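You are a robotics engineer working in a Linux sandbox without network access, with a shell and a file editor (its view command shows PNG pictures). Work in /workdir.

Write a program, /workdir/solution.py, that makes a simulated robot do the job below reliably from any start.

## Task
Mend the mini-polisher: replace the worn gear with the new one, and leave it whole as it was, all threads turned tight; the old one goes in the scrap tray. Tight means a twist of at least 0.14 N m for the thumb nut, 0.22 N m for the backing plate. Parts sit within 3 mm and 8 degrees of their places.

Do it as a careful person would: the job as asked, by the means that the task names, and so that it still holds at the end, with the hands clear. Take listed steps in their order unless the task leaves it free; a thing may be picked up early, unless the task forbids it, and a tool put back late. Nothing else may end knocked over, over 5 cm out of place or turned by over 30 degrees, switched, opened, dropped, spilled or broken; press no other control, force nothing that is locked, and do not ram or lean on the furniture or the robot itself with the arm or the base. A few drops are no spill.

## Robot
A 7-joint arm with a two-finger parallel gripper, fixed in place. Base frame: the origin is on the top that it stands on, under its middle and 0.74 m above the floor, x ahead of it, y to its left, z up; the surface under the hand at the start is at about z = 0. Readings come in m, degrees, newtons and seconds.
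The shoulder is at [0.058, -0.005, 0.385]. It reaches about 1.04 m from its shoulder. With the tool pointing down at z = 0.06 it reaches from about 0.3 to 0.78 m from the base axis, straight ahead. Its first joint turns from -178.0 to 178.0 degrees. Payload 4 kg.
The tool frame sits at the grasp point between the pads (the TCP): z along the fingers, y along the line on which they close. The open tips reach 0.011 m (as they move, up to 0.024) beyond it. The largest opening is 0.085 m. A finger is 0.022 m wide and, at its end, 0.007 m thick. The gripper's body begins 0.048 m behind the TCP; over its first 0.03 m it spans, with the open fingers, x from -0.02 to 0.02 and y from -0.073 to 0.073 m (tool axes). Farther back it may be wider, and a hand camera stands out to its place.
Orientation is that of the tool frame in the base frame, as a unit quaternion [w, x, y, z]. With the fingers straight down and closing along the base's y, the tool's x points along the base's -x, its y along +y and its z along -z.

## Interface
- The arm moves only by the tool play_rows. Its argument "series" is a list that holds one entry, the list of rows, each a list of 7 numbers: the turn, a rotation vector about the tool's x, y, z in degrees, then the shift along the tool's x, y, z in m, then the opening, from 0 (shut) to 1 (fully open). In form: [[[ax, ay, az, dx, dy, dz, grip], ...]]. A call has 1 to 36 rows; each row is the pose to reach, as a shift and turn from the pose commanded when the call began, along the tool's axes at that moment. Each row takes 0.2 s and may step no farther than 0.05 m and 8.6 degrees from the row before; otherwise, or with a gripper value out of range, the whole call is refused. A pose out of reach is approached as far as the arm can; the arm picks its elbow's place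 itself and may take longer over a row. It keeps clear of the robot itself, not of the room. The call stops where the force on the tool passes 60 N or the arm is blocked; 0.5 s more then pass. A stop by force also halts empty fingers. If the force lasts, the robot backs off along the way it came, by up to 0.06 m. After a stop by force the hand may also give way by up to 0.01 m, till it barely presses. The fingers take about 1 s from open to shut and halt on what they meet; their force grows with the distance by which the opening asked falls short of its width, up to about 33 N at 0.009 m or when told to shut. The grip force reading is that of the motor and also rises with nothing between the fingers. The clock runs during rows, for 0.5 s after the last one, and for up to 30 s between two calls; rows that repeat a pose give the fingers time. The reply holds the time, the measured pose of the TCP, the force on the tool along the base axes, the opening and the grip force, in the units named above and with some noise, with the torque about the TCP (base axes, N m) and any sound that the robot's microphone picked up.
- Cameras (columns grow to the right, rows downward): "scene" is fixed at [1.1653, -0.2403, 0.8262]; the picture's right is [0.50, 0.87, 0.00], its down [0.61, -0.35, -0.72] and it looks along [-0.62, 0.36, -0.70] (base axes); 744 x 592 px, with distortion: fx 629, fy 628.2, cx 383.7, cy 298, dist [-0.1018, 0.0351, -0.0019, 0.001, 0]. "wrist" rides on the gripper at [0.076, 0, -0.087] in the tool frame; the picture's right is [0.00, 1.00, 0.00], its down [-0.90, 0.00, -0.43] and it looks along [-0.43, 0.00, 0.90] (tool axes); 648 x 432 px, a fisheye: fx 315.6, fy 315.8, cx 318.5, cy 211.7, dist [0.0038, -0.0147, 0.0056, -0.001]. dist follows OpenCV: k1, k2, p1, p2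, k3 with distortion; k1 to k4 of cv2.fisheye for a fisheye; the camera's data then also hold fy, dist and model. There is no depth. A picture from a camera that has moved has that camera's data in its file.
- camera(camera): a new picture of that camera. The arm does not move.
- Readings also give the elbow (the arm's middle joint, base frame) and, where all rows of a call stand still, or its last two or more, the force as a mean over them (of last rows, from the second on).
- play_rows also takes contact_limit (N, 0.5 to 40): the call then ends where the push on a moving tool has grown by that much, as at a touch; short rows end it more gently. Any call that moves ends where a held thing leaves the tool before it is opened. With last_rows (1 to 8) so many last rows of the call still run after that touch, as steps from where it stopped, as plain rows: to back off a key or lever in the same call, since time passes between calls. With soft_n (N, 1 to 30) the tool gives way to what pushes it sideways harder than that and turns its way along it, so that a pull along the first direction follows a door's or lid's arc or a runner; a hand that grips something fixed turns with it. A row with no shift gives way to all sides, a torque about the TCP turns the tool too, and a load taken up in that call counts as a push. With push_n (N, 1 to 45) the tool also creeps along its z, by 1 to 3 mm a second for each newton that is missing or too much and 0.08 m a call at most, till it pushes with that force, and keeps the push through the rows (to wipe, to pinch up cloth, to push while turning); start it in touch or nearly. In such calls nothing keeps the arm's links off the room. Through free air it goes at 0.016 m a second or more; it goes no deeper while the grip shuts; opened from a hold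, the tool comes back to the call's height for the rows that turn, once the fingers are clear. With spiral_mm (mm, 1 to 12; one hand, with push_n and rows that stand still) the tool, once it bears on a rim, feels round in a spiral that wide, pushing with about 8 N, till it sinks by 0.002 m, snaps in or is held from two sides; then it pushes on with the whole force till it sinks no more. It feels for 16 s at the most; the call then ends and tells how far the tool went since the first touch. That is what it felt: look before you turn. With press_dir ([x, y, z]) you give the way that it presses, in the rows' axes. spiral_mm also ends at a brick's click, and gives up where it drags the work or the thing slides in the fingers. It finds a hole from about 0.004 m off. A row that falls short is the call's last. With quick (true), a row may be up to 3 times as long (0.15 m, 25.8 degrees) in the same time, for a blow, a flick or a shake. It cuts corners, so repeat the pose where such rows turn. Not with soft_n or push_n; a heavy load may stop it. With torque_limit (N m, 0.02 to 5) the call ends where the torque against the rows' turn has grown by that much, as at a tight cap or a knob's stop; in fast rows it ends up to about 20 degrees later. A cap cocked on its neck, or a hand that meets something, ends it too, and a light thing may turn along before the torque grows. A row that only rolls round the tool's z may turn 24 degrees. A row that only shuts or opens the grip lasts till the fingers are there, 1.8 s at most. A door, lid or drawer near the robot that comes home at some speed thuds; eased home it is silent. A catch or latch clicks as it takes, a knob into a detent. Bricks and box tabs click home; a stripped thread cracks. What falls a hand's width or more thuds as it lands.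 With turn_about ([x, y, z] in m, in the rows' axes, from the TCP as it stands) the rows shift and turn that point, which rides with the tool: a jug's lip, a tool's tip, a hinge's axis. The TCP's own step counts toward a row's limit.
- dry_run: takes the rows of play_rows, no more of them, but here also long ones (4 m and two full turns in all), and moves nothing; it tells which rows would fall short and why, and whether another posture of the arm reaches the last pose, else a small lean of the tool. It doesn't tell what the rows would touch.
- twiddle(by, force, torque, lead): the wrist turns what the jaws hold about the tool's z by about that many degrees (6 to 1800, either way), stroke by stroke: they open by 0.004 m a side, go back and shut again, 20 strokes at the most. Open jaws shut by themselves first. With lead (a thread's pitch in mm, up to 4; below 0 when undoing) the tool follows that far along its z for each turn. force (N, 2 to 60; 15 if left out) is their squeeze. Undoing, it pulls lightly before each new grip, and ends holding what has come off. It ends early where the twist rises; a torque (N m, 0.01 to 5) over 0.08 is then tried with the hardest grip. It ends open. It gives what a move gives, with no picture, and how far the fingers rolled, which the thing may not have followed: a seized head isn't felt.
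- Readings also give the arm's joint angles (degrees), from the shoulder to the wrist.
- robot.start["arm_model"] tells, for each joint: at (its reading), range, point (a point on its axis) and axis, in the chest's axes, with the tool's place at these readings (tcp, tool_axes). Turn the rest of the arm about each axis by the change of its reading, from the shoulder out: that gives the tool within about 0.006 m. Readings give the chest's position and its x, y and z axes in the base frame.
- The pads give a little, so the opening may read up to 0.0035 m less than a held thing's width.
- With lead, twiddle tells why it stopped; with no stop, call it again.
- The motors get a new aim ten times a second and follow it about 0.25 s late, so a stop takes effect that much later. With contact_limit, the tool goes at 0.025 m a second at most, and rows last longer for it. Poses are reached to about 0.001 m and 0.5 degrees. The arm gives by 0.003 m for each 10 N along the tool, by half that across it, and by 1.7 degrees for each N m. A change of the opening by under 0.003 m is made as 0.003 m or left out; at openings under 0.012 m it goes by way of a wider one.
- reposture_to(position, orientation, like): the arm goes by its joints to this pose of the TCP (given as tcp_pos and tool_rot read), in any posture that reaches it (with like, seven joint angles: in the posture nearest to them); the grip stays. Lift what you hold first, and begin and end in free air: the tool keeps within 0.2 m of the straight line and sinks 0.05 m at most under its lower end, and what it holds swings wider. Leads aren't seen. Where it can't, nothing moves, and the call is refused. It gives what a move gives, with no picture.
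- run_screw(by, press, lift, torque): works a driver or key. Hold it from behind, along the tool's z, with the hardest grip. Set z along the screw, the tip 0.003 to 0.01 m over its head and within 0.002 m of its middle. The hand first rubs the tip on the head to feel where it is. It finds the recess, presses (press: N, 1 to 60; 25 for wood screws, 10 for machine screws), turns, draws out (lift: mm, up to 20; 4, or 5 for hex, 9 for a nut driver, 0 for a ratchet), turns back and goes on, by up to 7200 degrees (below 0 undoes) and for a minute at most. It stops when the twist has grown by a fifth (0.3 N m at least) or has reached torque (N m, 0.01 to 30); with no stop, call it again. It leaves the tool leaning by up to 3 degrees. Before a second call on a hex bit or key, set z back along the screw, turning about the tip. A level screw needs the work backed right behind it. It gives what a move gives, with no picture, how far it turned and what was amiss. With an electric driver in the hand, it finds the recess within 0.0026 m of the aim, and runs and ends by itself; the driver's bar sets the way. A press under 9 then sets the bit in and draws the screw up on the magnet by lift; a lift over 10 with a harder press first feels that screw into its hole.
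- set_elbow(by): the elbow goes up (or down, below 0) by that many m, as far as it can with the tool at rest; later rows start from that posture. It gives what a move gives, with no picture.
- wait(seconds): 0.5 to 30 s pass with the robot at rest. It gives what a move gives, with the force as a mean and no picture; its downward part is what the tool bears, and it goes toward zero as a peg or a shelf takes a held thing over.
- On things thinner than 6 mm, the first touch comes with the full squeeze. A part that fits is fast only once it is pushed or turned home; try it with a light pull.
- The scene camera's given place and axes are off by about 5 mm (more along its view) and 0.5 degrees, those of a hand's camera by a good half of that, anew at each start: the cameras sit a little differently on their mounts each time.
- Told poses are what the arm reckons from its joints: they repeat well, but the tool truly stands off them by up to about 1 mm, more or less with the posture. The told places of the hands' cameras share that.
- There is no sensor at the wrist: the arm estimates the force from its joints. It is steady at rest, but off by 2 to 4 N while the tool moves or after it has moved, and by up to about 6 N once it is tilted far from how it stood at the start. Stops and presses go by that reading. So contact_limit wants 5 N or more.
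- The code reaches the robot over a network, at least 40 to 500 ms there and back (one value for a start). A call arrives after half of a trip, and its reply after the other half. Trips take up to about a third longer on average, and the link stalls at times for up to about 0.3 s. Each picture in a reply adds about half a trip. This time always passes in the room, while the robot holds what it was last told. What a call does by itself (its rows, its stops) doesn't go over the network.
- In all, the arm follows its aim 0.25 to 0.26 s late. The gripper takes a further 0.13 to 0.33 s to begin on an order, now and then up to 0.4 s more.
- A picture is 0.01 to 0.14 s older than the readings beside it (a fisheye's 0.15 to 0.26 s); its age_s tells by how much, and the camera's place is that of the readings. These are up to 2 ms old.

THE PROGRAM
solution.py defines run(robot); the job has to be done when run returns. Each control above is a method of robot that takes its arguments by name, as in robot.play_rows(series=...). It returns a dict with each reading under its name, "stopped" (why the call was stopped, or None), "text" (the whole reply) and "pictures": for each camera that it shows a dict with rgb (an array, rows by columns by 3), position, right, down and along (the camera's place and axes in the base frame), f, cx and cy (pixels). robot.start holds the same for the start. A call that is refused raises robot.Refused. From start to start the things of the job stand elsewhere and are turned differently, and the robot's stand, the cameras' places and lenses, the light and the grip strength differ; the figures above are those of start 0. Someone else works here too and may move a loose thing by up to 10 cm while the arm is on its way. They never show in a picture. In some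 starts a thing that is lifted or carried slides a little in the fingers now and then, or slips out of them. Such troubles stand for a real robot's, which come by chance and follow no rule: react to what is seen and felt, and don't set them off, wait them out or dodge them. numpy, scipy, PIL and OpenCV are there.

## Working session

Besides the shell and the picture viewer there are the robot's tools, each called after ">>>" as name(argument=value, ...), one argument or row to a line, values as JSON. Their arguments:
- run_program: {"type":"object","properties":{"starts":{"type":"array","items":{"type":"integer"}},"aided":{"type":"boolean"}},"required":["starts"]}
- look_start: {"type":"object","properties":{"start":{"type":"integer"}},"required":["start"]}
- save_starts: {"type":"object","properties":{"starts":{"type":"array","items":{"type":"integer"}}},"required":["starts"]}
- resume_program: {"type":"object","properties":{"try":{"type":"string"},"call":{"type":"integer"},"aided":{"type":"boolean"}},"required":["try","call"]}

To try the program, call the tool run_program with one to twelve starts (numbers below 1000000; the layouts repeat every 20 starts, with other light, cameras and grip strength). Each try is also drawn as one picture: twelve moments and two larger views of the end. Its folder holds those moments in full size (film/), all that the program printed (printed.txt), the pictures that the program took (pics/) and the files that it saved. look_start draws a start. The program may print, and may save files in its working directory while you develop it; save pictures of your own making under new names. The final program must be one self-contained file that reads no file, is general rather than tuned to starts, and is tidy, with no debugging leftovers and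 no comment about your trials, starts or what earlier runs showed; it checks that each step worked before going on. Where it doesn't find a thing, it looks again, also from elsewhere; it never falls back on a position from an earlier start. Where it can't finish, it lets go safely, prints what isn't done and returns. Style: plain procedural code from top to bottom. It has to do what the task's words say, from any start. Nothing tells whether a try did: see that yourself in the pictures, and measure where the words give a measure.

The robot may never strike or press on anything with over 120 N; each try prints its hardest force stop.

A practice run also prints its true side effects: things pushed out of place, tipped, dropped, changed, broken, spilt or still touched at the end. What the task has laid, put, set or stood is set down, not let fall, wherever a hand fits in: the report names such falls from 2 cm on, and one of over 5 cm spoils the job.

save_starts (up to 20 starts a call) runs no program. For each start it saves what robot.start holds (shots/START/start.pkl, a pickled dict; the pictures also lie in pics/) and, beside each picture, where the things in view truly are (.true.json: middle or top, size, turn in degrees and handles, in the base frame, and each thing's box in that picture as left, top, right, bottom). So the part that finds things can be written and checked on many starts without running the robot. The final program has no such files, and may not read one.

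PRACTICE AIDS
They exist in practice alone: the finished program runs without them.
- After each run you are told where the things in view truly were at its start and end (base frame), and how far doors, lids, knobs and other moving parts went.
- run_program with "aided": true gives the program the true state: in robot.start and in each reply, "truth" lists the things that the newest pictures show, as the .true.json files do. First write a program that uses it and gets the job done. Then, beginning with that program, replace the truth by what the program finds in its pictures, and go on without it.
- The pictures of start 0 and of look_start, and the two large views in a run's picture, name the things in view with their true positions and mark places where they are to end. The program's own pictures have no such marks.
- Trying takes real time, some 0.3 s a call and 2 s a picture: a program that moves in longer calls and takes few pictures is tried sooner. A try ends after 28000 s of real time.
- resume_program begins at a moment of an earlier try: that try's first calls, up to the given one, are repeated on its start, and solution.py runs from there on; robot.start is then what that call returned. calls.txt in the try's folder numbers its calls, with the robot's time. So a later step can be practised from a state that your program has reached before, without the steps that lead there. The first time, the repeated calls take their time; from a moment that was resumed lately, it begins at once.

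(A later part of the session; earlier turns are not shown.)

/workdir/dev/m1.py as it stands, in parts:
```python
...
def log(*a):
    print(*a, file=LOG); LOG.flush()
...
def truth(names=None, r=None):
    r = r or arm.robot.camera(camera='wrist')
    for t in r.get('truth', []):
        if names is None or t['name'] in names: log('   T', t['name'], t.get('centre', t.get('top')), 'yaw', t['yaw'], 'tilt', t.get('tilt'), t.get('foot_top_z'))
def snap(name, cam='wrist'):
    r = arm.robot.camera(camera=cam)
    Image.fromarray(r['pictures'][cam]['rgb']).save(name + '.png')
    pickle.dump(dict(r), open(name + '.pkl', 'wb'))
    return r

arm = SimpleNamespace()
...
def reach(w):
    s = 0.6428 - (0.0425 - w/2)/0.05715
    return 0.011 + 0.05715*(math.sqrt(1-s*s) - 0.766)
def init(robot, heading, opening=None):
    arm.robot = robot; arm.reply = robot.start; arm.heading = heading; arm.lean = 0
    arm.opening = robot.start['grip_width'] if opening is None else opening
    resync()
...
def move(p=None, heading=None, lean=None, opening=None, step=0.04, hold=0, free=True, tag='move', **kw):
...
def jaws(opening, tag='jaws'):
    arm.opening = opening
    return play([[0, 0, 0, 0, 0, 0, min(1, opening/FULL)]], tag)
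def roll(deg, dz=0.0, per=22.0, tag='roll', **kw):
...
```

```bash
cd /workdir; cat dev/e1.py; echo ------; cat dev/v0.py; echo ------; cat dev/base.py; echo -----; cat dev/mont.py
```

```text
off = np.array([-0.0002, 0.0009])
def take(xy, z, w, a=0, g=0):
    move([*(np.array(xy)+off), 0.1], a, opening=w+0.012); move([*(np.array(xy)+off), z+reach(w)]); jaws(g); move([arm.p[0], arm.p[1], 0.18])
def run(robot):
    init(robot, 0)
    c = np.array([0.4898, 0.1409]); n1 = c+[0, -0.046]; n2 = c+[0, 0.046]
    rad = np.array([0.43, 0.14, 0])/0.452
    take([0.313, 0.261], 0.0125, 0.022)
    z0 = 0.0125+reach(0.022)
    move([*c, 0.18]); move([*c, z0+0.134])
    move([*c, z0+0.122], step=0.002, contact_limit=6, free=False, tag='enter')
    move([*c, z0+0.059], step=0.005, contact_limit=8, free=False, tag='seat')
    jaws(0.03); move([*c, 0.17])
    move([0.559, -0.1, 0.17]); take([0.559, -0.1], 0.0007, 0.03); z0 = 0.0007+reach(0.03)
    move([*c, 0.18]); move([*c, z0+0.134]); truth(['ball bearing'], snap('b0'))
    q = c+[-0.001, 0]
    move([*q, z0+0.134], free=False)
    r = move([*q, z0+0.08], step=0.002, contact_limit=5, free=False, tag='enter')
    base = np.array(r['tcp_pos'])
    def servo(dz, tag):
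        F = np.array(arm.reply.get('mean force', [0, 0, 0])); lag = arm.reply['tcp_pos'][2]-arm.p[2]
        return move([*(base[:2]-rad[:2]*0.42*(lag-dz*0.5)), arm.p[2]+dz], hold=2, free=False, tag=tag)
    for i in range(10):
        servo(-0.002, 'push'); truth(['ball bearing'])
    move([*base[:2], arm.reply['tcp_pos'][2]], free=False); jaws(0.038); move([*c, 0.17]); jaws(0.014); truth(['ball bearing'], snap('b1'))
    r = move([*c, 0.12], step=0.003, contact_limit=5, free=False, tag='touch'); base = np.array([*c, 0])
    for i in range(12):
        r = servo(-0.005, 'press')
        if r['mean force'][2] > 25: break
    truth(['ball bearing'], snap('b2'))
    move([*c, 0.13]); jaws(0.038); move([*c, 0.0855+reach(0.03)]); jaws(0)
    for i in range(12):
        r = servo(0.005, 'pull')
    truth(['ball bearing'], snap('b3'))
------
import numpy as np, cv2, pickle, math
from scipy.spatial.transform import Rotation as Rot
from scipy.optimize import least_squares
np.set_printoptions(precision=4,suppress=True,linewidth=150)
def load(f):
    r=pickle.load(open(f,'rb')); p=r['pictures']['wrist'] if 'wrist' in r['pictures'] else r['pictures']['scene']; return p,r
def pose(p,cal):
    C=np.column_stack([p['right'],p['down'],p['along']]); 
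    return np.array(p['position'])+C@cal[:3], C@Rot.from_rotvec(cal[3:6]).as_matrix()
def proj(p,cal,X):
    o,C=pose(p,cal); Y=(np.asarray(X)-o)@C
    r=np.hypot(Y[...,0],Y[...,1]); th=np.arctan2(r,Y[...,2]); k=p['dist']; t2=th*th
    s=th*(1+t2*(k[0]+t2*(k[1]+t2*(k[2]+t2*k[3]))))/np.maximum(r,1e-9)
    return np.stack([p['f']*s*Y[...,0]+p['cx'],p['fy']*s*Y[...,1]+p['cy']],-1)
def circ(c,r,n=60):
    a=np.linspace(0,2*np.pi,n,endpoint=False); return np.array(c)+r*np.stack([np.cos(a),np.sin(a),0*a],-1)
def edges(p,uv,nrm,w):
    t=np.arange(-w-1,w+1.01,0.25); P=uv[:,None]+nrm[:,None]*t[None,:,None]
    I=cv2.remap(cv2.GaussianBlur(p['rgb'].astype(np.float32),(0,0),0.6),P[...,0].astype(np.float32),P[...,1].astype(np.float32),cv2.INTER_CUBIC)
    g=np.linalg.norm(I[:,8:]-I[:,:-8],axis=2); i=g.argmax(1); return t[4:-4][i],g.max(1)
def normals(uv):
    d=np.roll(uv,-1,0)-np.roll(uv,1,0); n=np.stack([d[:,1],-d[:,0]],-1); return n/np.linalg.norm(n,axis=1,keepdims=True)
def overlay(p,cal,curves,box,s=5):
    x0,y0,x1,y1=box
    im=cv2.resize(p['rgb'][y0:y1,x0:x1],None,fx=s,fy=s,interpolation=cv2.INTER_CUBIC)
    for X in curves:
        for u in proj(p,cal,X):
            cv2.circle(im,(int(round((u[0]-x0+.5)*s-.5)),int(round((u[1]-y0+.5)*s-.5))),1,(255,0,255),-1)
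    return im
------
import numpy as np, cv2, math, pickle
from scipy.spatial.transform import Rotation as Rot
from PIL import Image

def quat_R(q):
    return Rot.from_quat([q[1], q[2], q[3], q[0]]).as_matrix()
def R_quat(R):
    q = Rot.from_matrix(R).as_quat(); return [float(q[3]), float(q[0]), float(q[1]), float(q[2])]
def down(yaw):
    return Rot.from_euler('z', yaw, degrees=True).as_matrix() @ np.diag([-1., 1., -1.])

class A: pass
S = A()
def init(robot):
    S.robot = robot; S.last = robot.start
    S.p = np.array(robot.start['tcp_pos'], float); S.R = quat_R(robot.start['tool_rot']); S.g = min(1.0, robot.start['grip_width']/0.085)
LOG = open('log.txt', 'a')
def log(*a):
    print(*a, file=LOG); LOG.flush()
def show(tag, r):
    R = quat_R(r['tool_rot'])
    log(tag, 't', r['clock'], 'p', r['tcp_pos'], 'yaw %.1f' % math.degrees(math.atan2(-R[1,0], -R[0,0])), 'F', r['force'], 'T', r['wrist_torque'], 'w', r['grip_width'], 'gf', r['grip_force'], r['stopped'] or '')
    extra=[l for l in r['text'].split('\n') if not l.startswith(('clock','tcp_pos','tool_rot','force:','wrist_torque','grip_width','grip_force','joint angles','elbow','chest','joints allow'))]
    if extra: log('    |', ' / '.join(extra)[:700])
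def truth(r=None, names=None):
    r = r or S.robot.camera(camera='scene')
    for t in r['truth']:
        if names is None or t['name'] in names: log('   T', t['name'], t.get('centre', t.get('top')), t['size'], 'yaw', t['yaw'], 'tilt', t.get('tilt'), t.get('foot_top_z'))
def reach(w):
    s = 0.6428 - (0.0425 - w/2)/0.05715
    return 0.011 + 0.05715*(math.sqrt(1-s*s) - 0.766)
def grip(w, tag='grip'):
    return move(g=min(1, w/0.085), tag=tag)
def goto(p, R, pref=None):
    a = math.degrees(math.atan2(p[1], p[0]-0.06))
    q, e = ik(np.array(p), R, [a, 30, 0, 100, 0, 50, 0])
    return repost(p, R, q)
def up(dz, **kw):
    return move(S.p + [0, 0, dz], **kw)
def sync(r):
    S.last = r; S.p = np.array(r['tcp_pos'], float); S.R = quat_R(r['tool_rot'])
def move(p=None, R=None, g=None, step=0.03, ang=7.0, hold=0, tag='move', **kw):
    p = S.p if p is None else np.array(p, float); R = S.R if R is None else R; g = S.g if g is None else g
    while True:
        d = S.R.T @ (p - S.p); rv = Rot.from_matrix(S.R.T @ R).as_rotvec(degrees=True)
        n = max(1, math.ceil(np.linalg.norm(d)/step), math.ceil(np.linalg.norm(rv)/ang))
        m = min(n, 36-hold)
        rows = [[*(rv*(i+1)/n), *(d*(i+1)/n), g] for i in range(m)]
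        rows += [rows[-1]]*hold
        r = S.robot.play_rows(series=[[[float(v) for v in row] for row in rows]], **kw)
        S.last = r; S.g = g
        show(tag, r)
        if r['stopped']:
            sync(r); return r
        S.p = S.p + S.R @ (d*m/n); S.R = S.R @ Rot.from_rotvec(rv*m/n, degrees=True).as_matrix()
        if m == n: return r
def snap(name, cam='wrist'):
    r = S.robot.camera(camera=cam)
    pic = r['pictures'][cam]
    Image.fromarray(pic['rgb']).save(name + '.png')
    pickle.dump({k: v for k, v in r.items()}, open(name + '.pkl', 'wb'))
    return r
def look_pose(cam_pos, target, yaw_up=None):
    """tool pose with the wrist camera at cam_pos looking at target, picture upright"""
    a = np.array(target, float) - cam_pos; a /= np.linalg.norm(a)
    right = np.cross(a, [0, 0, 1.]); right /= np.linalg.norm(right)
    dn = np.cross(a, right)
    C = np.column_stack([right, dn, a])
    Ct = np.column_stack([[0, 1, 0], [-0.9029, 0, -0.4299], [-0.4299, 0, 0.9029]])
    R = C @ Ct.T
    return np.array(cam_pos) - R @ np.array([0.076, 0, -0.087]), R

def fk(q):
    m = S.robot.start['arm_model'] if not hasattr(S, 'model') else S.model
    R = np.eye(3); t = np.zeros(3); ax = []; pt = []
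    for i in range(7):
        a = R @ np.array(m['axis'][i]); p = R @ np.array(m['point'][i]) + t
        a = a/np.linalg.norm(a)
        ax.append(a); pt.append(p)
        Q = Rot.from_rotvec(a*np.radians(q[i]-m['at'][i])).as_matrix()
        R = Q @ R; t = Q @ (t-p) + p
    off = np.array([0, 0, 0.385])
    return R @ np.array(m['tcp']) + t + off, R @ np.array(m['tool_axes']).T, np.array(ax), np.array(pt)+off
def ik(p, R, q0, qpref=None, it=100):
    q = np.array(q0, float); qpref = q.copy() if qpref is None else np.array(qpref, float)
    for _ in range(it):
        x, X, ax, pt = fk(q)
        e = np.r_[p-x, Rot.from_matrix(R @ X.T).as_rotvec()]
        J = np.vstack([np.cross(ax, x-pt).T, ax.T])
        Jp = J.T @ np.linalg.inv(J @ J.T + 1e-4*np.eye(6))
        dq = Jp @ e + 0.2*(np.eye(7)-Jp @ J) @ np.radians(qpref-q)
        dq *= min(1, 0.3/np.abs(dq).max())
        q += np.degrees(dq)
    q = (q+180) % 360-180
    return q, np.linalg.norm(e)
def repost(p, R, like=None, tag='repost'):
    kw = {} if like is None else {'like': [float(v) for v in like]}
    try:
        r = S.robot.reposture_to(position=[float(v) for v in p], orientation=R_quat(R), **kw)
    except S.robot.Refused as e:
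        print('refused', e); return None
    show(tag, r); sync(r)
    return r
def roll(deg, dz=0.0, per=20.0, tag='roll', **kw):
    n = max(1, math.ceil(abs(deg)/per))
    rows = [[0, 0, deg*(i+1)/n, 0, 0, dz*(i+1)/n, S.g] for i in range(n)]
    r = S.robot.play_rows(series=[rows], **kw); S.last = r
    show(tag, r); log('       J', r['joint angles'])
    if r['stopped']: sync(r)
    else:
        S.p = S.p + S.R[:, 2]*dz; S.R = S.R @ Rot.from_euler('z', deg, degrees=True).as_matrix()
    return r
def setdown(xy, z, opening, zt=0.2):
    move([S.p[0], S.p[1], max(zt, S.p[2])]); move([*xy, max(zt, S.p[2])]); move([*xy, z+0.008])
    move([*xy, z-0.008], step=0.002, contact_limit=5, tag='setdown')
    grip(opening); move([*xy, zt])
-----
import sys
from PIL import Image, ImageDraw
def mont(files, out, cols=2, crop=None, scale=1):
    ims=[]
    for f in files:
        im=Image.open(f).convert('RGB')
        if crop: im=im.crop(crop)
        if scale!=1: im=im.resize((int(im.width*scale),int(im.height*scale)),Image.LANCZOS)
        ImageDraw.Draw(im).text((3,3),f[-28:],fill=(255,0,255))
        ims.append(im)
    w=max(i.width for i in ims);h=max(i.height for i in ims)
    rows=(len(ims)+cols-1)//cols
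    M=Image.new('RGB',(w*cols,h*rows))
    for k,i in enumerate(ims): M.paste(i,((k%cols)*w,(k//cols)*h))
    M.save(out)
if __name__=='__main__':
    import argparse
    ap=argparse.ArgumentParser(); ap.add_argument('out'); ap.add_argument('files',nargs='+'); ap.add_argument('-c',type=int,default=2); ap.add_argument('-s',type=float,default=1); ap.add_argument('--crop')
    a=ap.parse_args()
    mont(a.files,a.out,a.c,tuple(map(int,a.crop.split(','))) if a.crop else None,a.s)
```

View /workdir/start0/pics/000_scene.png

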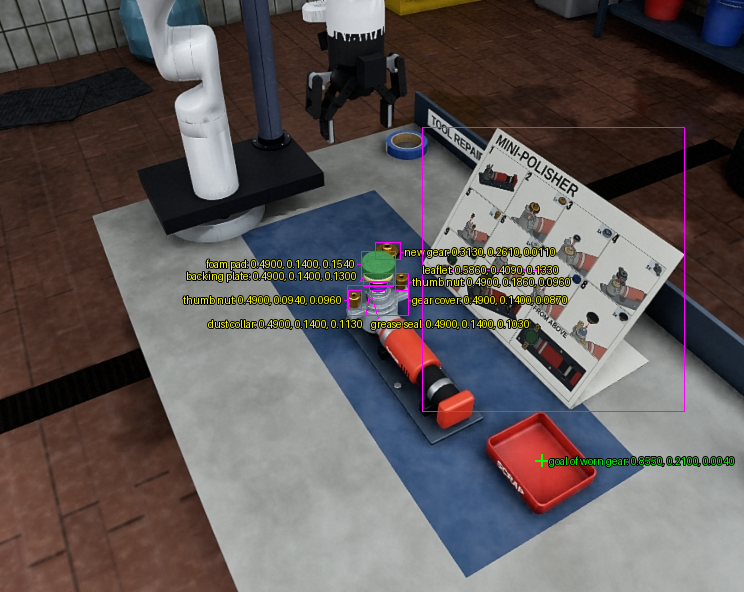

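View /workdir/start0/pics/000_wrist.png

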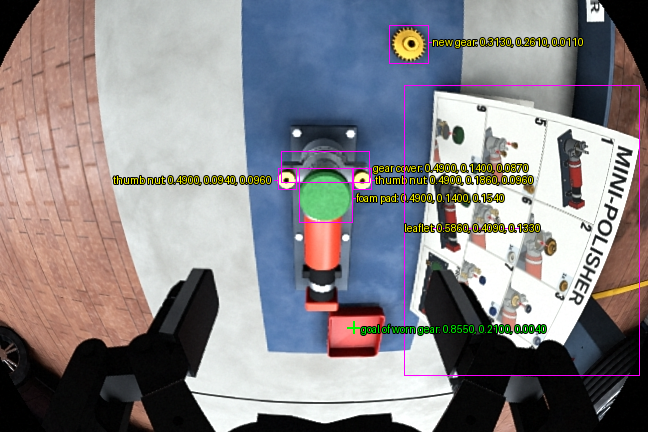

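```bash
cd /workdir; cat start0/pics/000_scene.true.json 2>/dev/null | head -100; ls start0/pics runs/014_start0 runs/010_start0; cat runs/014_start0/log.txt | cut -c1-220 | head -90
```

```text
runs/010_start0:
bear1.pkl
bear1.png
bear2.pkl
bear2.png
calls.txt
cover_held.pkl
cover_held.png
empty0.pkl
empty0.png
film
film.png
gear0.pkl
gear0.png
gear1.pkl
gear1.png
gear2.pkl
gear2.png
log.txt
park.pkl
park.png
parkscene.pkl
parkscene.png
pics
printed.txt
solution.py
tray.pkl
tray.png

runs/014_start0:
b0.pkl
b0.png
b1.pkl
b1.png
b2.pkl
b2.png
b3.pkl
b3.png
calls.txt
film
film.png
log.txt
pics
printed.txt
solution.py

start0/pics:
000_scene.json
000_scene.png
000_wrist.json
000_wrist.png
move t 499.7 p [0.3125, 0.2616, 0.1001] a -0.5 F [-0.2, 0.4, -0.2] T [0.03, 0.19, 0.01] w 0.0344 gf 0.0 J7 -58.4 
move t 501.1 p [0.3122, 0.2619, 0.0361] a 0.1 F [-0.7, -0.3, -0.2] T [0.09, -0.01, 0.1] w 0.0344 gf 0.1 J7 -59.3 
jaws t 502.9 p [0.3122, 0.2619, 0.0368] a 0.1 F [-0.55, -0.26, -0.19] T [0.06, 0.07, 0.11] w 0.0216 gf 32.9 J7 -59.4 
move t 505.4 p [0.313, 0.2628, 0.1799] a 0.1 F [-0.1, 0.0, -2.1] T [0.09, 0.04, -0.07] w 0.0216 gf 32.8 J7 -56.1 
move t 507.5 p [0.4905, 0.1406, 0.1792] a 0.0 F [-0.7, 0.9, -0.7] T [-0.15, -0.11, -0.12] w 0.0216 gf 32.4 J7 -27.6 
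move t 508.8 p [0.4889, 0.1404, 0.1702] a 0.0 F [0.0, 0.1, -1.8] T [0.02, 0.15, -0.04] w 0.0216 gf 32.0 J7 -28.0 
enter t 510.9 p [0.4891, 0.141, 0.1581] a 0.0 F [-0.2, 0.6, -0.6] T [-0.07, 0.02, -0.08] w 0.0216 gf 32.3 J7 -28.4 
seat t 514.7 p [0.4889, 0.1406, 0.0995] a 0.0 F [-1.0, -1.0, 1.4] T [0.02, 0.01, -0.04] w 0.0216 gf 33.2 J7 -29.6 stopped in row 13: the force on the tool changed by as much 
jaws t 516.7 p [0.4896, 0.141, 0.0999] a 0.0 F [-0.58, -0.81, 0.78] T [0.17, -0.02, -0.03] w 0.03 gf 0.0 J7 -29.5 
move t 518.2 p [0.4896, 0.1409, 0.1707] a 0.0 F [0.2, 0.1, -1.0] T [-0.04, 0.0, -0.09] w 0.03 gf 0.0 J7 -27.7 
move t 521.3 p [0.5583, -0.0989, 0.1706] a 0.0 F [-0.3, 0.3, -0.7] T [0.06, 0.0, -0.1] w 0.03 gf 0.0 J7 2.1 
move t 523.4 p [0.5588, -0.0997, 0.1006] a 0.0 F [1.0, -0.3, -0.1] T [0.08, 0.4, 0.02] w 0.042 gf 0.0 J7 -0.2 
move t 524.9 p [0.5586, -0.099, 0.0251] a 0.0 F [-0.4, 0.7, -0.1] T [0.03, -0.02, -0.01] w 0.042 gf 0.1 J7 -1.2 
jaws t 526.7 p [0.5584, -0.0994, 0.0252] a 0.0 F [-0.32, 0.55, 0.08] T [0.01, 0.05, 0.0] w 0.03 gf 33.3 J7 -1.3 
move t 529.3 p [0.5588, -0.0992, 0.1795] a 0.0 F [0.1, 0.8, -0.2] T [-0.17, 0.04, -0.14] w 0.03 gf 32.2 J7 2.1 
move t 532.5 p [0.4902, 0.1405, 0.1804] a 0.0 F [-0.3, -0.7, -0.6] T [0.17, 0.05, -0.14] w 0.03 gf 33.4 J7 -27.4 
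move t 533.8 p [0.4897, 0.1404, 0.1588] a 0.0 F [-0.1, 0.2, -0.1] T [0.02, 0.09, 0.01] w 0.03 gf 32.7 J7 -27.9 
   T ball bearing [0.491, 0.14, 0.138] yaw 0.0 tilt 0 [0.134, 0.143]
move t 535.8 p [0.4886, 0.1408, 0.1583] a 0.0 F [1.1, -0.3, 0.0] T [0.1, 0.27, 0.03] w 0.03 gf 32.9 J7 -28.0 
enter t 537.9 p [0.4885, 0.14, 0.1546] a 0.0 F [1.4, 0.6, 0.0] T [0.02, 0.25, 0.02] w 0.03 gf 33.4 J7 -28.0 stopped in row 5: the force on the tool changed by as much a
push t 539.5 p [0.4885, 0.14, 0.1546] a 0.0 F [0.69, 1.42, 3.55] T [0.04, 0.25, 0.02] w 0.03 gf 32.4 J7 -27.9 
   T ball bearing [0.49, 0.14, 0.134] yaw 0.0 tilt 0 [0.129, 0.138]
push t 541.9 p [0.4884, 0.1399, 0.1546] a -0.0 F [1.27, 1.43, 6.59] T [0.07, 0.22, 0.01] w 0.03 gf 33.0 J7 -28.0 
   T ball bearing [0.49, 0.14, 0.134] yaw 0.0 tilt 0 [0.129, 0.138]
push t 544.1 p [0.4884, 0.1399, 0.1544] a -0.0 F [0.41, 1.27, 10.13] T [0.0, 0.24, 0.0] w 0.03 gf 32.7 J7 -28.0 
   T ball bearing [0.49, 0.14, 0.134] yaw 0.0 tilt 0 [0.129, 0.138]
push t 546.4 p [0.4886, 0.1402, 0.1537] a -0.0 F [1.78, 1.4, 11.54] T [0.23, 0.1, 0.05] w 0.03 gf 32.4 J7 -28.1 
   T ball bearing [0.49, 0.14, 0.133] yaw 0.0 tilt 1 [0.129, 0.138]
push t 548.8 p [0.4886, 0.1402, 0.1533] a -0.0 F [0.73, 0.97, 15.41] T [0.23, 0.13, 0.06] w 0.03 gf 32.3 J7 -28.1 
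   T ball bearing [0.49, 0.14, 0.133] yaw 0.0 tilt 1 [0.128, 0.138]
push t 551.1 p [0.4886, 0.1401, 0.1529] a 0.1 F [0.55, 2.14, 17.77] T [0.25, 0.11, 0.04] w 0.03 gf 33.1 J7 -28.0 
   T ball bearing [0.49, 0.14, 0.132] yaw 0.0 tilt 1 [0.127, 0.137]
push t 553.4 p [0.4882, 0.1402, 0.1509] a 0.1 F [1.21, 1.37, 18.6] T [0.23, 0.14, 0.03] w 0.03 gf 33.1 J7 -28.2 
   T ball bearing [0.49, 0.14, 0.13] yaw 0.0 tilt 1 [0.126, 0.135]
push t 555.7 p [0.4884, 0.1403, 0.149] a 0.1 F [1.28, 1.77, 19.03] T [-0.07, 0.14, -0.04] w 0.03 gf 33.2 J7 -28.3 
   T ball bearing [0.49, 0.14, 0.129] yaw 0.0 tilt 1 [0.124, 0.133]
push t 557.9 p [0.4885, 0.1402, 0.1471] a 0.1 F [-0.28, 1.57, 19.12] T [0.06, 0.13, 0.07] w 0.03 gf 32.6 J7 -28.2 
   T ball bearing [0.49, 0.14, 0.126] yaw 0.0 tilt 1 [0.122, 0.131]
push t 560.3 p [0.4883, 0.1402, 0.1452] a 0.1 F [1.3, 0.84, 19.37] T [0.07, 0.11, -0.01] w 0.03 gf 32.2 J7 -28.4 
   T ball bearing [0.49, 0.14, 0.125] yaw 0.0 tilt 1 [0.12, 0.129]
move t 562.3 p [0.4886, 0.1403, 0.1452] a 0.1 F [-0.2, 3.1, 0.5] T [0.05, -0.06, 0.03] w 0.03 gf 33.0 J7 -28.0 
jaws t 563.9 p [0.4885, 0.1396, 0.1447] a 0.1 F [-0.06, 1.86, 0.54] T [0.04, 0.16, -0.05] w 0.038 gf 0.1 J7 -27.9 
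move t 565.1 p [0.49, 0.1399, 0.1705] a 0.1 F [0.3, 0.7, -1.4] T [0.09, -0.02, -0.15] w 0.038 gf 0.0 J7 -27.2 
jaws t 567.0 p [0.4901, 0.1399, 0.17] a 0.1 F [0.43, 0.79, -1.29] T [0.08, 0.0, -0.15] w 0.014 gf 0.0 J7 -27.2 
   T ball bearing [0.49, 0.14, 0.125] yaw 0.0 tilt 0 [0.12, 0.129]
touch t 570.2 p [0.4898, 0.1404, 0.1533] a 0.1 F [-0.3, -0.3, 1.4] T [0.08, 0.24, -0.04] w 0.014 gf 0.1 J7 -27.6 stopped in row 7: the force on the tool changed by as much a
press t 571.7 p [0.4899, 0.1404, 0.1533] a 0.1 F [-2.33, -0.15, 10.78] T [0.11, 0.31, -0.06] w 0.014 gf 0.1 J7 -27.5 
press t 573.3 p [0.4898, 0.1405, 0.1528] a 0.1 F [-1.5, -1.01, 18.56] T [-0.02, 0.26, -0.02] w 0.014 gf 0.1 J7 -27.7 
press t 574.9 p [0.4896, 0.1403, 0.1481] a 0.2 F [0.17, 0.6, 18.11] T [-0.1, 0.08, -0.04] w 0.014 gf 0.0 J7 -27.8 
press t 576.5 p [0.4893, 0.1404, 0.1436] a 0.2 F [0.94, -0.21, 17.64] T [0.05, 0.0, -0.06] w 0.014 gf 0.1 J7 -27.9 
press t 578.1 p [0.4893, 0.14, 0.139] a 0.2 F [0.7, 0.39, 18.66] T [0.03, -0.02, -0.12] w 0.014 gf 0.1 J7 -28.0 
press t 579.6 p [0.4892, 0.1402, 0.1335] a 0.2 F [1.32, 0.91, 18.77] T [0.06, 0.02, 0.02] w 0.014 gf 0.1 J7 -28.1 
press t 581.2 p [0.4894, 0.1402, 0.1288] a 0.2 F [1.3, 0.17, 18.1] T [0.27, 0.12, 0.0] w 0.014 gf 0.1 J7 -28.2 
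press t 582.7 p [0.4896, 0.1402, 0.1237] a 0.2 F [0.82, 0.4, 17.91] T [0.16, 0.07, -0.04] w 0.014 gf 0.0 J7 -28.2 
press t 584.3 p [0.4895, 0.1402, 0.1185] a 0.2 F [0.31, 0.31, 17.99] T [0.19, -0.22, 0.09] w 0.014 gf 0.0 J7 -28.3 
press t 586.0 p [0.4896, 0.1402, 0.1182] a 0.2 F [-2.12, -0.38, 27.9] T [0.11, -0.09, 0.14] w 0.014 gf 0.3 J7 -28.3 
   T ball bearing [0.49, 0.14, 0.09] yaw 0.0 tilt 1 [0.085, 0.094]
move t 588.2 p [0.4899, 0.1408, 0.1296] a 0.1 F [1.0, 0.9, 0.6] T [-0.13, 0.14, 0.06] w 0.014 gf 0.1 J7 -27.9 
jaws t 589.8 p [0.4899, 0.1408, 0.1298] a 0.1 F [1.18, 0.91, 0.66] T [-0.15, 0.2, 0.06] w 0.038 gf 0.1 J7 -27.9 
move t 590.9 p [0.4903, 0.14, 0.1099] a 0.1 F [-0.1, 0.5, -0.1] T [-0.12, 0.1, 0.0] w 0.038 gf 0.1 J7 -28.2 
jaws t 592.8 p [0.4903, 0.1402, 0.1099] a 0.1 F [-0.59, 0.58, -1.11] T [0.14, 0.09, -0.05] w 0.03 gf 32.6 J7 -28.2 
pull t 594.3 p [0.4903, 0.1402, 0.1099] a 0.1 F [2.02, 1.84, -9.88] T [0.14, 0.02, -0.04] w 0.03 gf 32.5 J7 -28.1 
pull t 595.9 p [0.4906, 0.1406, 0.1135] a 0.1 F [-1.93, 0.17, -15.23] T [-0.02, 0.02, -0.16] w 0.03 gf 32.6 J7 -28.4 
pull t 597.4 p [0.4911, 0.1407, 0.1228] a -0.0 F [-3.2, -0.17, -14.64] T [0.08, 0.08, -0.11] w 0.03 gf 33.6 J7 -28.2 
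pull t 599.0 p [0.4907, 0.1404, 0.1283] a -0.0 F [-2.3, -0.31, -14.3] T [0.18, 0.17, -0.02] w 0.03 gf 32.8 J7 -28.1 
pull t 600.6 p [0.4908, 0.1406, 0.1334] a -0.0 F [-1.01, -0.7, -15.12] T [-0.12, 0.21, -0.21] w 0.03 gf 32.7 J7 -28.1 
pull t 602.2 p [0.4911, 0.1406, 0.138] a -0.0 F [-1.98, -1.57, -15.16] T [0.0, 0.16, -0.1] w 0.03 gf 33.4 J7 -27.9 
pull t 603.8 p [0.4908, 0.1407, 0.143] a -0.0 F [-2.14, -1.77, -15.56] T [-0.01, 0.13, -0.14] w 0.03 gf 32.9 J7 -27.7 
pull t 605.3 p [0.4909, 0.141, 0.1485] a -0.0 F [-2.89, -1.32, -15.21] T [-0.19, 0.05, 0.02] w 0.03 gf 32.5 J7 -27.6 
pull t 606.9 p [0.4913, 0.1409, 0.1542] a -0.0 F [-0.05, -0.07, -4.44] T [0.28, 0.17, 0.02] w 0.03 gf 33.2 J7 -27.4 
pull t 608.4 p [0.4911, 0.1406, 0.1589] a 0.0 F [0.36, 0.16, -1.6] T [0.07, 0.06, 0.03] w 0.03 gf 32.5 J7 -27.3 
pull t 610.0 p [0.4914, 0.1409, 0.1639] a 0.0 F [0.14, 0.33, -1.78] T [0.05, 0.08, 0.09] w 0.03 gf 32.5 J7 -27.2 
pull t 611.5 p [0.4911, 0.1407, 0.1691] a 0.0 F [0.11, -0.54, -1.23] T [0.12, 0.1, -0.26] w 0.03 gf 32.1 J7 -27.0 
   T ball bearing [0.49, 0.14, 0.149] yaw 0.0 tilt 0 [0.144, 0.153]
```

```bash
cd /workdir; cat runs/010_start0/solution.py | sed -n '/^off\|^def run/,$p' | head -80; grep -n "cover\|T " runs/010_start0/log.txt | grep "   T" | cut -c1-200 | tail -30; cat runs/010_start0/printed.txt | tail -20
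```

```text
def run(robot):
    init(robot, 180)
    c = np.array([0.4898, 0.1409]); n1 = c+[0, -0.046]; n2 = c+[0, 0.046]
    roll(180); move([*c, 0.21], 0, opening=0.07); log(arm.reply['joint angles'])
    move([*c, 0.147+reach(0.05)]); jaws(0.048); up(0.04); setdown([0.62, -0.02], 0.024, 0.07, 0.2)
    move([*c, 0.2], opening=0.06); roll(135); move([*c, 0.132+reach(0.05)])
    unscrew(c, 0.0015, 0.05); truth(['backing plate']); up(0.03); move(heading=0); setdown([0.54, -0.02], 0.034, 0.062)
    move([*c, 0.17], opening=0.042); move([*c, 0.1085+reach(0.032)]); jaws(0); up(0.045); setdown([0.47, -0.02], 0.025, 0.042)
    move([*c, 0.17], opening=0.037); move([*c, 0.1+reach(0.027)]); jaws(0.022); up(0.05); setdown([0.41, -0.02], 0.025, 0.037)
    for n, spot in ((n1, [0.36, -0.02]), (n2, [0.36, -0.08])):
        move([*n, 0.17], opening=0.030); roll(135); move([*n, 0.098+0.024])
        unscrew(n, 0.001, 0.022); truth(['thumb nut']); up(0.04); move(heading=0); setdown(spot, 0.037, 0.032)
    move([*c, 0.17], -90, opening=0.052); move([*c, 0.087+reach(0.042)]); jaws(0); up(0.07); snap('cover_held'); setdown([0.47, -0.10], 0.035, 0.052)
    move([*c, 0.17], 0, opening=0.04); move([*c, 0.0855+reach(0.03)]); snap('bear1'); jaws(0)
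    for i in range(3): up(0.004, hold=2, tag='pull', free=False)
    up(0.05); truth(['ball bearing'], snap('bear2'))
    setdown([0.56, -0.10], 0.0245, 0.04)
    move([*c, 0.16], opening=0.03); snap('gear0')
    move([*c, 0.0755+reach(0.02)]); snap('gear1'); jaws(0)
    for i in range(3): up(0.004, hold=2, tag='pull', free=False)
    up(0.065); truth(['worn gear'], snap('gear2'))
    setdown([0.63, -0.10], 0.036, 0.03)
    move([0.47, -0.06, 0.2], opening=0.085); truth(None, snap('park')); snap('parkscene', 'scene')
    move([*c, 0.16]); snap('empty0')
    move([0.78, 0.2, 0.2], lean=20); snap('tray')
    move([0.313, 0.261, 0.2], lean=0)
33:   T backing plate [0.49, 0.141, 0.138] yaw 120.0 tilt 0 [0.127, 0.15]
100:   T thumb nut [0.49, 0.094, 0.106] yaw -121.0 tilt 0 [0.093, 0.119]
101:   T thumb nut [0.49, 0.186, 0.096] yaw 0.0 tilt 0 [0.083, 0.109]
150:   T thumb nut [0.361, -0.021, 0.013] yaw 74.0 tilt 0 [0.0, 0.026]
151:   T thumb nut [0.49, 0.186, 0.106] yaw -120.0 tilt 0 [0.093, 0.119]
175:   T ball bearing [0.49, 0.14, 0.151] yaw 0.0 tilt 0 [0.147, 0.156]
188:   T worn gear [0.49, 0.14, 0.151] yaw 0.0 tilt 0 [0.14, 0.162]
195:   T new gear [0.313, 0.261, 0.011] yaw 82.0 tilt 0 [0.0, 0.022]
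196:   T ball bearing [0.559, -0.1, 0.005] yaw 0.0 tilt 0 [0.0, 0.009]
197:   T gear cover [0.47, -0.1, 0.012] yaw 0.0 tilt 0 [0.0, 0.024]
198:   T grease seal [0.411, -0.02, 0.004] yaw 1.0 tilt 0 [0.0, 0.008]
199:   T dust collar [0.47, -0.021, 0.006] yaw 0.0 tilt 0 [0.0, 0.012]
200:   T foam pad [0.619, -0.02, 0.011] yaw 0.0 tilt 0 [0.0, 0.022]
201:   T thumb nut [0.361, -0.021, 0.013] yaw 74.0 tilt 0 [0.0, 0.026]
202:   T thumb nut [0.361, -0.081, 0.013] yaw 75.0 tilt 0 [0.0, 0.026]
203:   T backing plate [0.541, -0.021, 0.012] yaw -45.0 tilt 0 [0.0, 0.023]
204:   T worn gear [0.631, -0.1, 0.011] yaw 0.0 tilt 0 [0.0, 0.022]
205:   T scrap tray [0.855, 0.21, 0.004] yaw 0.0 tilt None None
```

View /workdir/runs/010_start0/park.png

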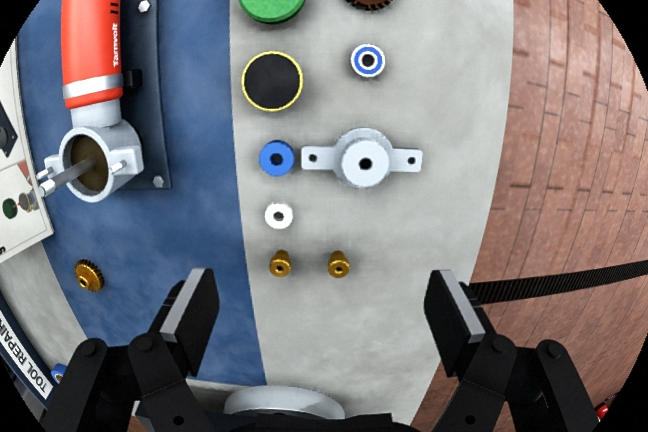

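```bash
cd /workdir; cat > dev/e2.py <<'EOF'
off = np.array([-0.0002, 0.0009])
def take(xy, z, w, a=0, g=0):
    move([*(np.array(xy)+off), 0.1], a, opening=w+0.012); move([*(np.array(xy)+off), z+reach(w)]); jaws(g); move([arm.p[0], arm.p[1], 0.18])
def run(robot):
    init(robot, 0)
    c = np.array([0.4898, 0.1409]); n1 = c+[0, -0.046]; n2 = c+[0, 0.046]
    rad = np.array([0.43, 0.14, 0])/0.452
    take([0.313, 0.261], 0.0125, 0.022)
    z0 = 0.0125+reach(0.022)
    move([*c, 0.18]); move([*c, z0+0.134])
    move([*c, z0+0.122], step=0.002, contact_limit=6, free=False, tag='enter')
    move([*c, z0+0.059], step=0.005, contact_limit=8, free=False, tag='seat')
    jaws(0.03); move([*c, 0.17])
    move([0.559, -0.1, 0.17]); take([0.5595, -0.1], 0.0007, 0.03); z0 = 0.0007+reach(0.03)
    move([*c, 0.18]); move([*c, z0+0.134]); truth(['ball bearing'], snap('b0'))
    q = c+[-0.0005, 0]
    move([*q, z0+0.134], free=False)
    r = move([*q, z0+0.08], step=0.002, contact_limit=5, free=False, tag='enter')
    base = np.array(r['tcp_pos'])
    def servo(dz, tag):
        lag = arm.reply['tcp_pos'][2]-arm.p[2]
        return move([*(base[:2]-rad[:2]*0.42*(lag-dz*0.5)), arm.p[2]+dz], hold=2, free=False, tag=tag)
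    for i in range(5):
        servo(-0.004, 'push')
    truth(['ball bearing'])
    move([*base[:2], arm.reply['tcp_pos'][2]], free=False); jaws(0.038); move([*c, 0.17]); jaws(0.014)
    r = move([*c, 0.12], step=0.003, contact_limit=5, free=False, tag='touch'); base = np.array([*c, 0])
    for i in range(12):
        r = servo(-0.005, 'press')
        if r['mean force'][2] > 25: break
    truth(['ball bearing'])
    move([*c, 0.17])
    move([0.47, -0.1, 0.17]); take([0.47, -0.1], 0.012, 0.042, -90); z0 = 0.012+reach(0.042)
    move([*c, 0.19]); move([*c, z0+0.134]); truth(['gear cover'], snap('cov0'))
    move([*c, z0+0.071], step=0.003, contact_limit=6, free=False, tag='cover'); truth(['gear cover'], snap('cov1'))
    jaws(0.052); move([*c, 0.17]); truth(['gear cover'], snap('cov2'))
    move([0.361, -0.021, 0.17], 0); take([0.361, -0.021], 0.015, 0.022); z0 = 0.015+reach(0.022)
    move([*n1, 0.18], 165); move([*n1, z0+0.099]); truth(['thumb nut'], snap('nut0'))
    move([*n1, z0+0.08], step=0.001, contact_limit=5, free=False, tag='nutdown'); truth(['thumb nut'], snap('nut1'))
    log('z0', z0)
    for k in range(5):
        roll(60, dz=0.0005, tag='turn'); truth(['thumb nut'])
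EOF
cat dev/m1.py dev/e2.py > solution.py
```

```text
(no output)
```

>>> resume_program(
  try="010_start0",
  call=202,
  aided=true,
)

```text
start 0: the program ran to its end; ended at 638 s after 76 calls; force stops 0; side effects: mini nut0 is still touched; picture: runs/015_start0/film.png
truly, at the start (base frame, m): new gear middle [0.313, 0.261, 0.011], turned 82.0 degrees; gear cover middle [0.49, 0.14, 0.087], turned 0.0 degrees; grease seal middle [0.49, 0.14, 0.103], turned 0.0 degrees; dust collar middle [0.49, 0.14, 0.113], turned 0.0 degrees; foam pad middle [0.49, 0.14, 0.154], turned 0.0 degrees; thumb nut middle [0.49, 0.094, 0.096], turned 0.0 degrees; thumb nut middle [0.49, 0.186, 0.096], turned 0.0 degrees; backing plate middle [0.49, 0.14, 0.13], turned 0.0 degrees; scrap tray top [0.855, 0.21, 0.004], turned 0.0 degrees; leaflet middle [0.586, 0.409, 0.133], turned 2.0 degrees
truly, at the end (base frame, m): gear cover middle [0.49, 0.141, 0.087], turned 0.0 degrees; grease seal middle [0.411, -0.02, 0.004], turned 1.0 degrees; dust collar middle [0.47, -0.021, 0.006], turned 0.0 degrees; foam pad middle [0.619, -0.02, 0.011], turned 0.0 degrees; thumb nut middle [0.49, 0.094, 0.101], turned -60.0 degrees; thumb nut middle [0.361, -0.081, 0.013], turned 75.0 degrees; backing plate middle [0.541, -0.021, 0.012], turned -45.0 degrees; worn gear middle [0.631, -0.1, 0.011], turned 0.0 degrees; scrap tray top [0.855, 0.21, 0.004], turned 0.0 degrees; leaflet middle [0.586, 0.409, 0.133], turned 2.0 degrees; scrap tray middle [0.855, 0.21, 0.015], turned 0.0 degrees
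```

```bash
cd /workdir; cut -c1-210 runs/015_start0/log.txt | tail -62; python3 dev/mont.py /tmp/m.png runs/015_start0/{cov0,cov1,cov2,nut0}.png -c 2
```

```text
push t 543.9 p [0.4891, 0.141, 0.151] a 0.0 F [-0.44, -0.94, 19.32] T [0.01, 0.41, 0.0] w 0.03 gf 32.8 J7 -28.7 
push t 545.6 p [0.4888, 0.1406, 0.1476] a 0.0 F [0.44, -0.75, 18.28] T [0.12, 0.33, 0.08] w 0.03 gf 32.8 J7 -28.9 
push t 547.2 p [0.4887, 0.1405, 0.1438] a -0.0 F [-0.01, -1.4, 17.87] T [0.09, 0.16, 0.14] w 0.03 gf 32.7 J7 -28.9 
   T ball bearing [0.49, 0.14, 0.124] yaw 0.0 tilt 1 [0.119, 0.129]
move t 549.1 p [0.489, 0.1406, 0.1438] a 0.0 F [-0.8, -2.0, -0.4] T [-0.01, 0.09, 0.12] w 0.03 gf 33.0 J7 -28.7 
jaws t 550.6 p [0.4896, 0.1418, 0.1437] a 0.0 F [-0.54, -1.12, -0.71] T [0.05, 0.07, -0.02] w 0.038 gf 0.0 J7 -28.7 
move t 552.5 p [0.4896, 0.1415, 0.169] a -0.0 F [0.3, -0.2, 0.3] T [0.02, 0.05, -0.1] w 0.038 gf 0.1 J7 -28.0 
jaws t 554.4 p [0.4897, 0.1414, 0.1691] a -0.0 F [0.26, -0.22, 0.42] T [0.02, 0.04, -0.09] w 0.014 gf 0.0 J7 -27.9 
touch t 556.9 p [0.4894, 0.1407, 0.1526] a -0.0 F [0.0, -1.1, 0.5] T [0.27, 0.14, -0.09] w 0.014 gf 0.1 J7 -28.2 stopped in row 8: the force on the tool changed by as much a
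press t 558.6 p [0.4896, 0.1407, 0.1526] a 0.0 F [-0.92, -1.21, 9.0] T [0.22, 0.19, -0.11] w 0.014 gf 0.1 J7 -28.3 
press t 560.1 p [0.4895, 0.1405, 0.1516] a -0.0 F [-1.52, -1.43, 18.02] T [0.18, 0.28, -0.07] w 0.014 gf 0.0 J7 -28.0 
press t 561.7 p [0.4892, 0.1406, 0.1471] a -0.0 F [-1.05, -0.46, 17.88] T [0.01, 0.08, -0.03] w 0.014 gf 0.0 J7 -28.2 
press t 563.2 p [0.4892, 0.1405, 0.1431] a -0.0 F [-0.25, -0.27, 18.45] T [0.03, 0.1, -0.17] w 0.014 gf 0.2 J7 -28.3 
press t 564.7 p [0.4891, 0.1404, 0.1379] a -0.0 F [1.69, -0.84, 18.06] T [0.12, 0.0, -0.07] w 0.014 gf 0.1 J7 -28.4 
press t 566.3 p [0.4892, 0.1403, 0.1327] a -0.0 F [0.76, -1.04, 18.63] T [0.15, 0.2, 0.01] w 0.014 gf 0.0 J7 -28.5 
press t 567.9 p [0.4891, 0.1402, 0.1279] a -0.0 F [1.17, 0.48, 18.59] T [0.1, 0.15, -0.01] w 0.014 gf 0.0 J7 -28.5 
press t 569.4 p [0.4891, 0.1404, 0.1235] a -0.1 F [1.33, -0.45, 18.61] T [0.16, -0.03, 0.02] w 0.014 gf 0.1 J7 -28.7 
press t 570.9 p [0.489, 0.1401, 0.1182] a -0.1 F [0.7, -0.3, 18.43] T [0.24, -0.09, 0.03] w 0.014 gf 0.0 J7 -28.8 
press t 572.5 p [0.489, 0.1403, 0.1181] a -0.1 F [-2.0, -1.06, 29.25] T [0.17, 0.07, 0.03] w 0.014 gf 0.4 J7 -28.8 
   T ball bearing [0.49, 0.14, 0.09] yaw 0.0 tilt 1 [0.085, 0.094]
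move t 574.6 p [0.4889, 0.1399, 0.1706] a -0.1 F [0.5, 0.3, -1.2] T [0.07, 0.16, -0.05] w 0.014 gf 0.1 J7 -27.1 
move t 577.8 p [0.4698, -0.1002, 0.1698] a 0.0 F [0.8, 0.2, -0.1] T [-0.03, 0.3, 0.02] w 0.014 gf 0.0 J7 3.2 
move t 581.2 p [0.4699, -0.0985, 0.0999] a -90.2 F [-0.9, -0.6, -0.4] T [0.27, -0.09, 0.01] w 0.054 gf 0.1 J7 -61.3 
move t 582.5 p [0.4698, -0.0996, 0.0338] a -90.0 F [0.0, -0.5, 0.3] T [0.01, 0.08, 0.0] w 0.054 gf 0.1 J7 -58.6 
jaws t 584.8 p [0.4696, -0.0989, 0.0347] a -90.0 F [0.19, 0.11, -0.3] T [0.02, 0.01, 0.03] w 0.042 gf 32.0 J7 -58.5 
move t 587.4 p [0.4696, -0.0996, 0.1793] a -90.0 F [-0.4, -0.3, -1.0] T [0.2, -0.03, -0.06] w 0.042 gf 32.2 J7 -63.9 
move t 590.4 p [0.4903, 0.1396, 0.1899] a -90.0 F [0.5, -1.0, -0.9] T [0.25, 0.0, -0.22] w 0.042 gf 32.0 J7 -95.0 
move t 592.4 p [0.4895, 0.1416, 0.1685] a -89.9 F [-0.2, -0.2, -2.0] T [0.1, 0.14, 0.04] w 0.042 gf 31.8 J7 -94.4 
   T gear cover [0.49, 0.141, 0.146] yaw 0.0 tilt 0 [0.134, 0.158]
cover t 598.7 p [0.4896, 0.1413, 0.1095] a -89.9 F [0.5, -0.5, 2.2] T [0.05, 0.06, 0.02] w 0.042 gf 31.9 J7 -91.9 stopped in row 22: the force on the tool changed by as much 
   T gear cover [0.49, 0.141, 0.087] yaw 0.0 tilt 0 [0.075, 0.099]
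jaws t 601.3 p [0.4895, 0.1413, 0.1095] a -89.9 F [0.7, -0.33, 0.56] T [0.09, 0.05, 0.03] w 0.0524 gf 0.1 J7 -91.9 
move t 602.7 p [0.4898, 0.1408, 0.1707] a -89.9 F [0.2, 0.8, -1.4] T [-0.12, 0.19, -0.1] w 0.0524 gf 0.0 J7 -93.8 
   T gear cover [0.49, 0.141, 0.087] yaw 0.0 tilt 0 [0.075, 0.099]
move t 606.9 p [0.361, -0.0204, 0.1701] a 0.0 F [0.9, 0.0, -0.5] T [0.25, 0.21, -0.1] w 0.0524 gf 0.1 J7 -6.0 
move t 608.3 p [0.3611, -0.0203, 0.0994] a -0.2 F [-0.1, 0.4, 0.2] T [0.06, -0.11, -0.06] w 0.0344 gf 0.1 J7 -9.1 
move t 609.8 p [0.3605, -0.0198, 0.0391] a -0.2 F [-0.3, -0.3, -0.8] T [0.02, 0.06, -0.05] w 0.0344 gf 0.1 J7 -9.5 
jaws t 611.5 p [0.3606, -0.0199, 0.0394] a -0.2 F [-0.47, -0.13, -0.65] T [-0.02, 0.0, -0.06] w 0.0212 gf 32.5 J7 -9.5 
move t 613.5 p [0.3604, -0.0194, 0.1803] a -0.2 F [-1.0, 0.3, -1.7] T [0.05, -0.01, 0.08] w 0.0212 gf 33.2 J7 -5.7 
move t 618.8 p [0.49, 0.0956, 0.1793] a 164.9 F [0.1, -0.5, -1.0] T [0.11, 0.14, -0.12] w 0.0212 gf 32.7 J7 110.3 
move t 620.3 p [0.4893, 0.0948, 0.1377] a 164.8 F [0.3, -0.8, -0.3] T [0.18, 0.18, -0.05] w 0.0212 gf 32.8 J7 106.8 
   T thumb nut [0.49, 0.094, 0.112] yaw -121.0 tilt 0 [0.099, 0.125]
   T thumb nut [0.361, -0.081, 0.013] yaw 75.0 tilt 0 [0.0, 0.026]
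nutdown t 624.7 p [0.4897, 0.0947, 0.1285] a 164.8 F [0.1, 0.8, 0.9] T [-0.15, 0.18, 0.05] w 0.0212 gf 32.8 J7 106.0 stopped in row 13: the force on the tool changed by as much 
   T thumb nut [0.49, 0.094, 0.102] yaw -121.0 tilt 0 [0.089, 0.115]
   T thumb nut [0.361, -0.081, 0.013] yaw 75.0 tilt 0 [0.0, 0.026]
z0 0.039132735340244446
turn t 627.3 p [0.4898, 0.0945, 0.1282] a 105.0 F [0.5, -0.5, 0.7] T [0.08, 0.16, -0.17] w 0.0212 gf 32.1 J7 72.9 
   T thumb nut [0.49, 0.094, 0.102] yaw 180.0 tilt 0 [0.089, 0.115]
   T thumb nut [0.361, -0.081, 0.013] yaw 75.0 tilt 0 [0.0, 0.026]
turn t 629.6 p [0.4898, 0.0944, 0.1281] a 44.8 F [-1.6, -1.3, 1.8] T [0.02, 0.1, 0.0] w 0.0212 gf 32.7 J7 29.4 
   T thumb nut [0.49, 0.094, 0.102] yaw 120.0 tilt 0 [0.089, 0.115]
   T thumb nut [0.361, -0.081, 0.013] yaw 75.0 tilt 0 [0.0, 0.026]
turn t 632.0 p [0.4896, 0.0943, 0.1278] a -14.9 F [-1.1, -3.1, 4.0] T [0.17, 0.11, 0.07] w 0.0212 gf 32.6 J7 -13.3 
   T thumb nut [0.49, 0.094, 0.101] yaw 60.0 tilt 0 [0.088, 0.115]
   T thumb nut [0.361, -0.081, 0.013] yaw 75.0 tilt 0 [0.0, 0.026]
turn t 634.4 p [0.4896, 0.0942, 0.1276] a -75.2 F [-0.8, -3.6, 3.0] T [-0.01, -0.01, -0.04] w 0.0212 gf 33.0 J7 -47.1 
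   T thumb nut [0.49, 0.094, 0.101] yaw 0.0 tilt 0 [0.088, 0.114]
   T thumb nut [0.361, -0.081, 0.013] yaw 75.0 tilt 0 [0.0, 0.026]
turn t 637.0 p [0.4899, 0.094, 0.1274] a -135.1 F [-1.2, -3.6, 2.9] T [-0.03, 0.28, 0.02] w 0.0212 gf 32.6 J7 -86.8 
   T thumb nut [0.49, 0.094, 0.101] yaw -60.0 tilt 0 [0.088, 0.114]
   T thumb nut [0.361, -0.081, 0.013] yaw 75.0 tilt 0 [0.0, 0.026]
```

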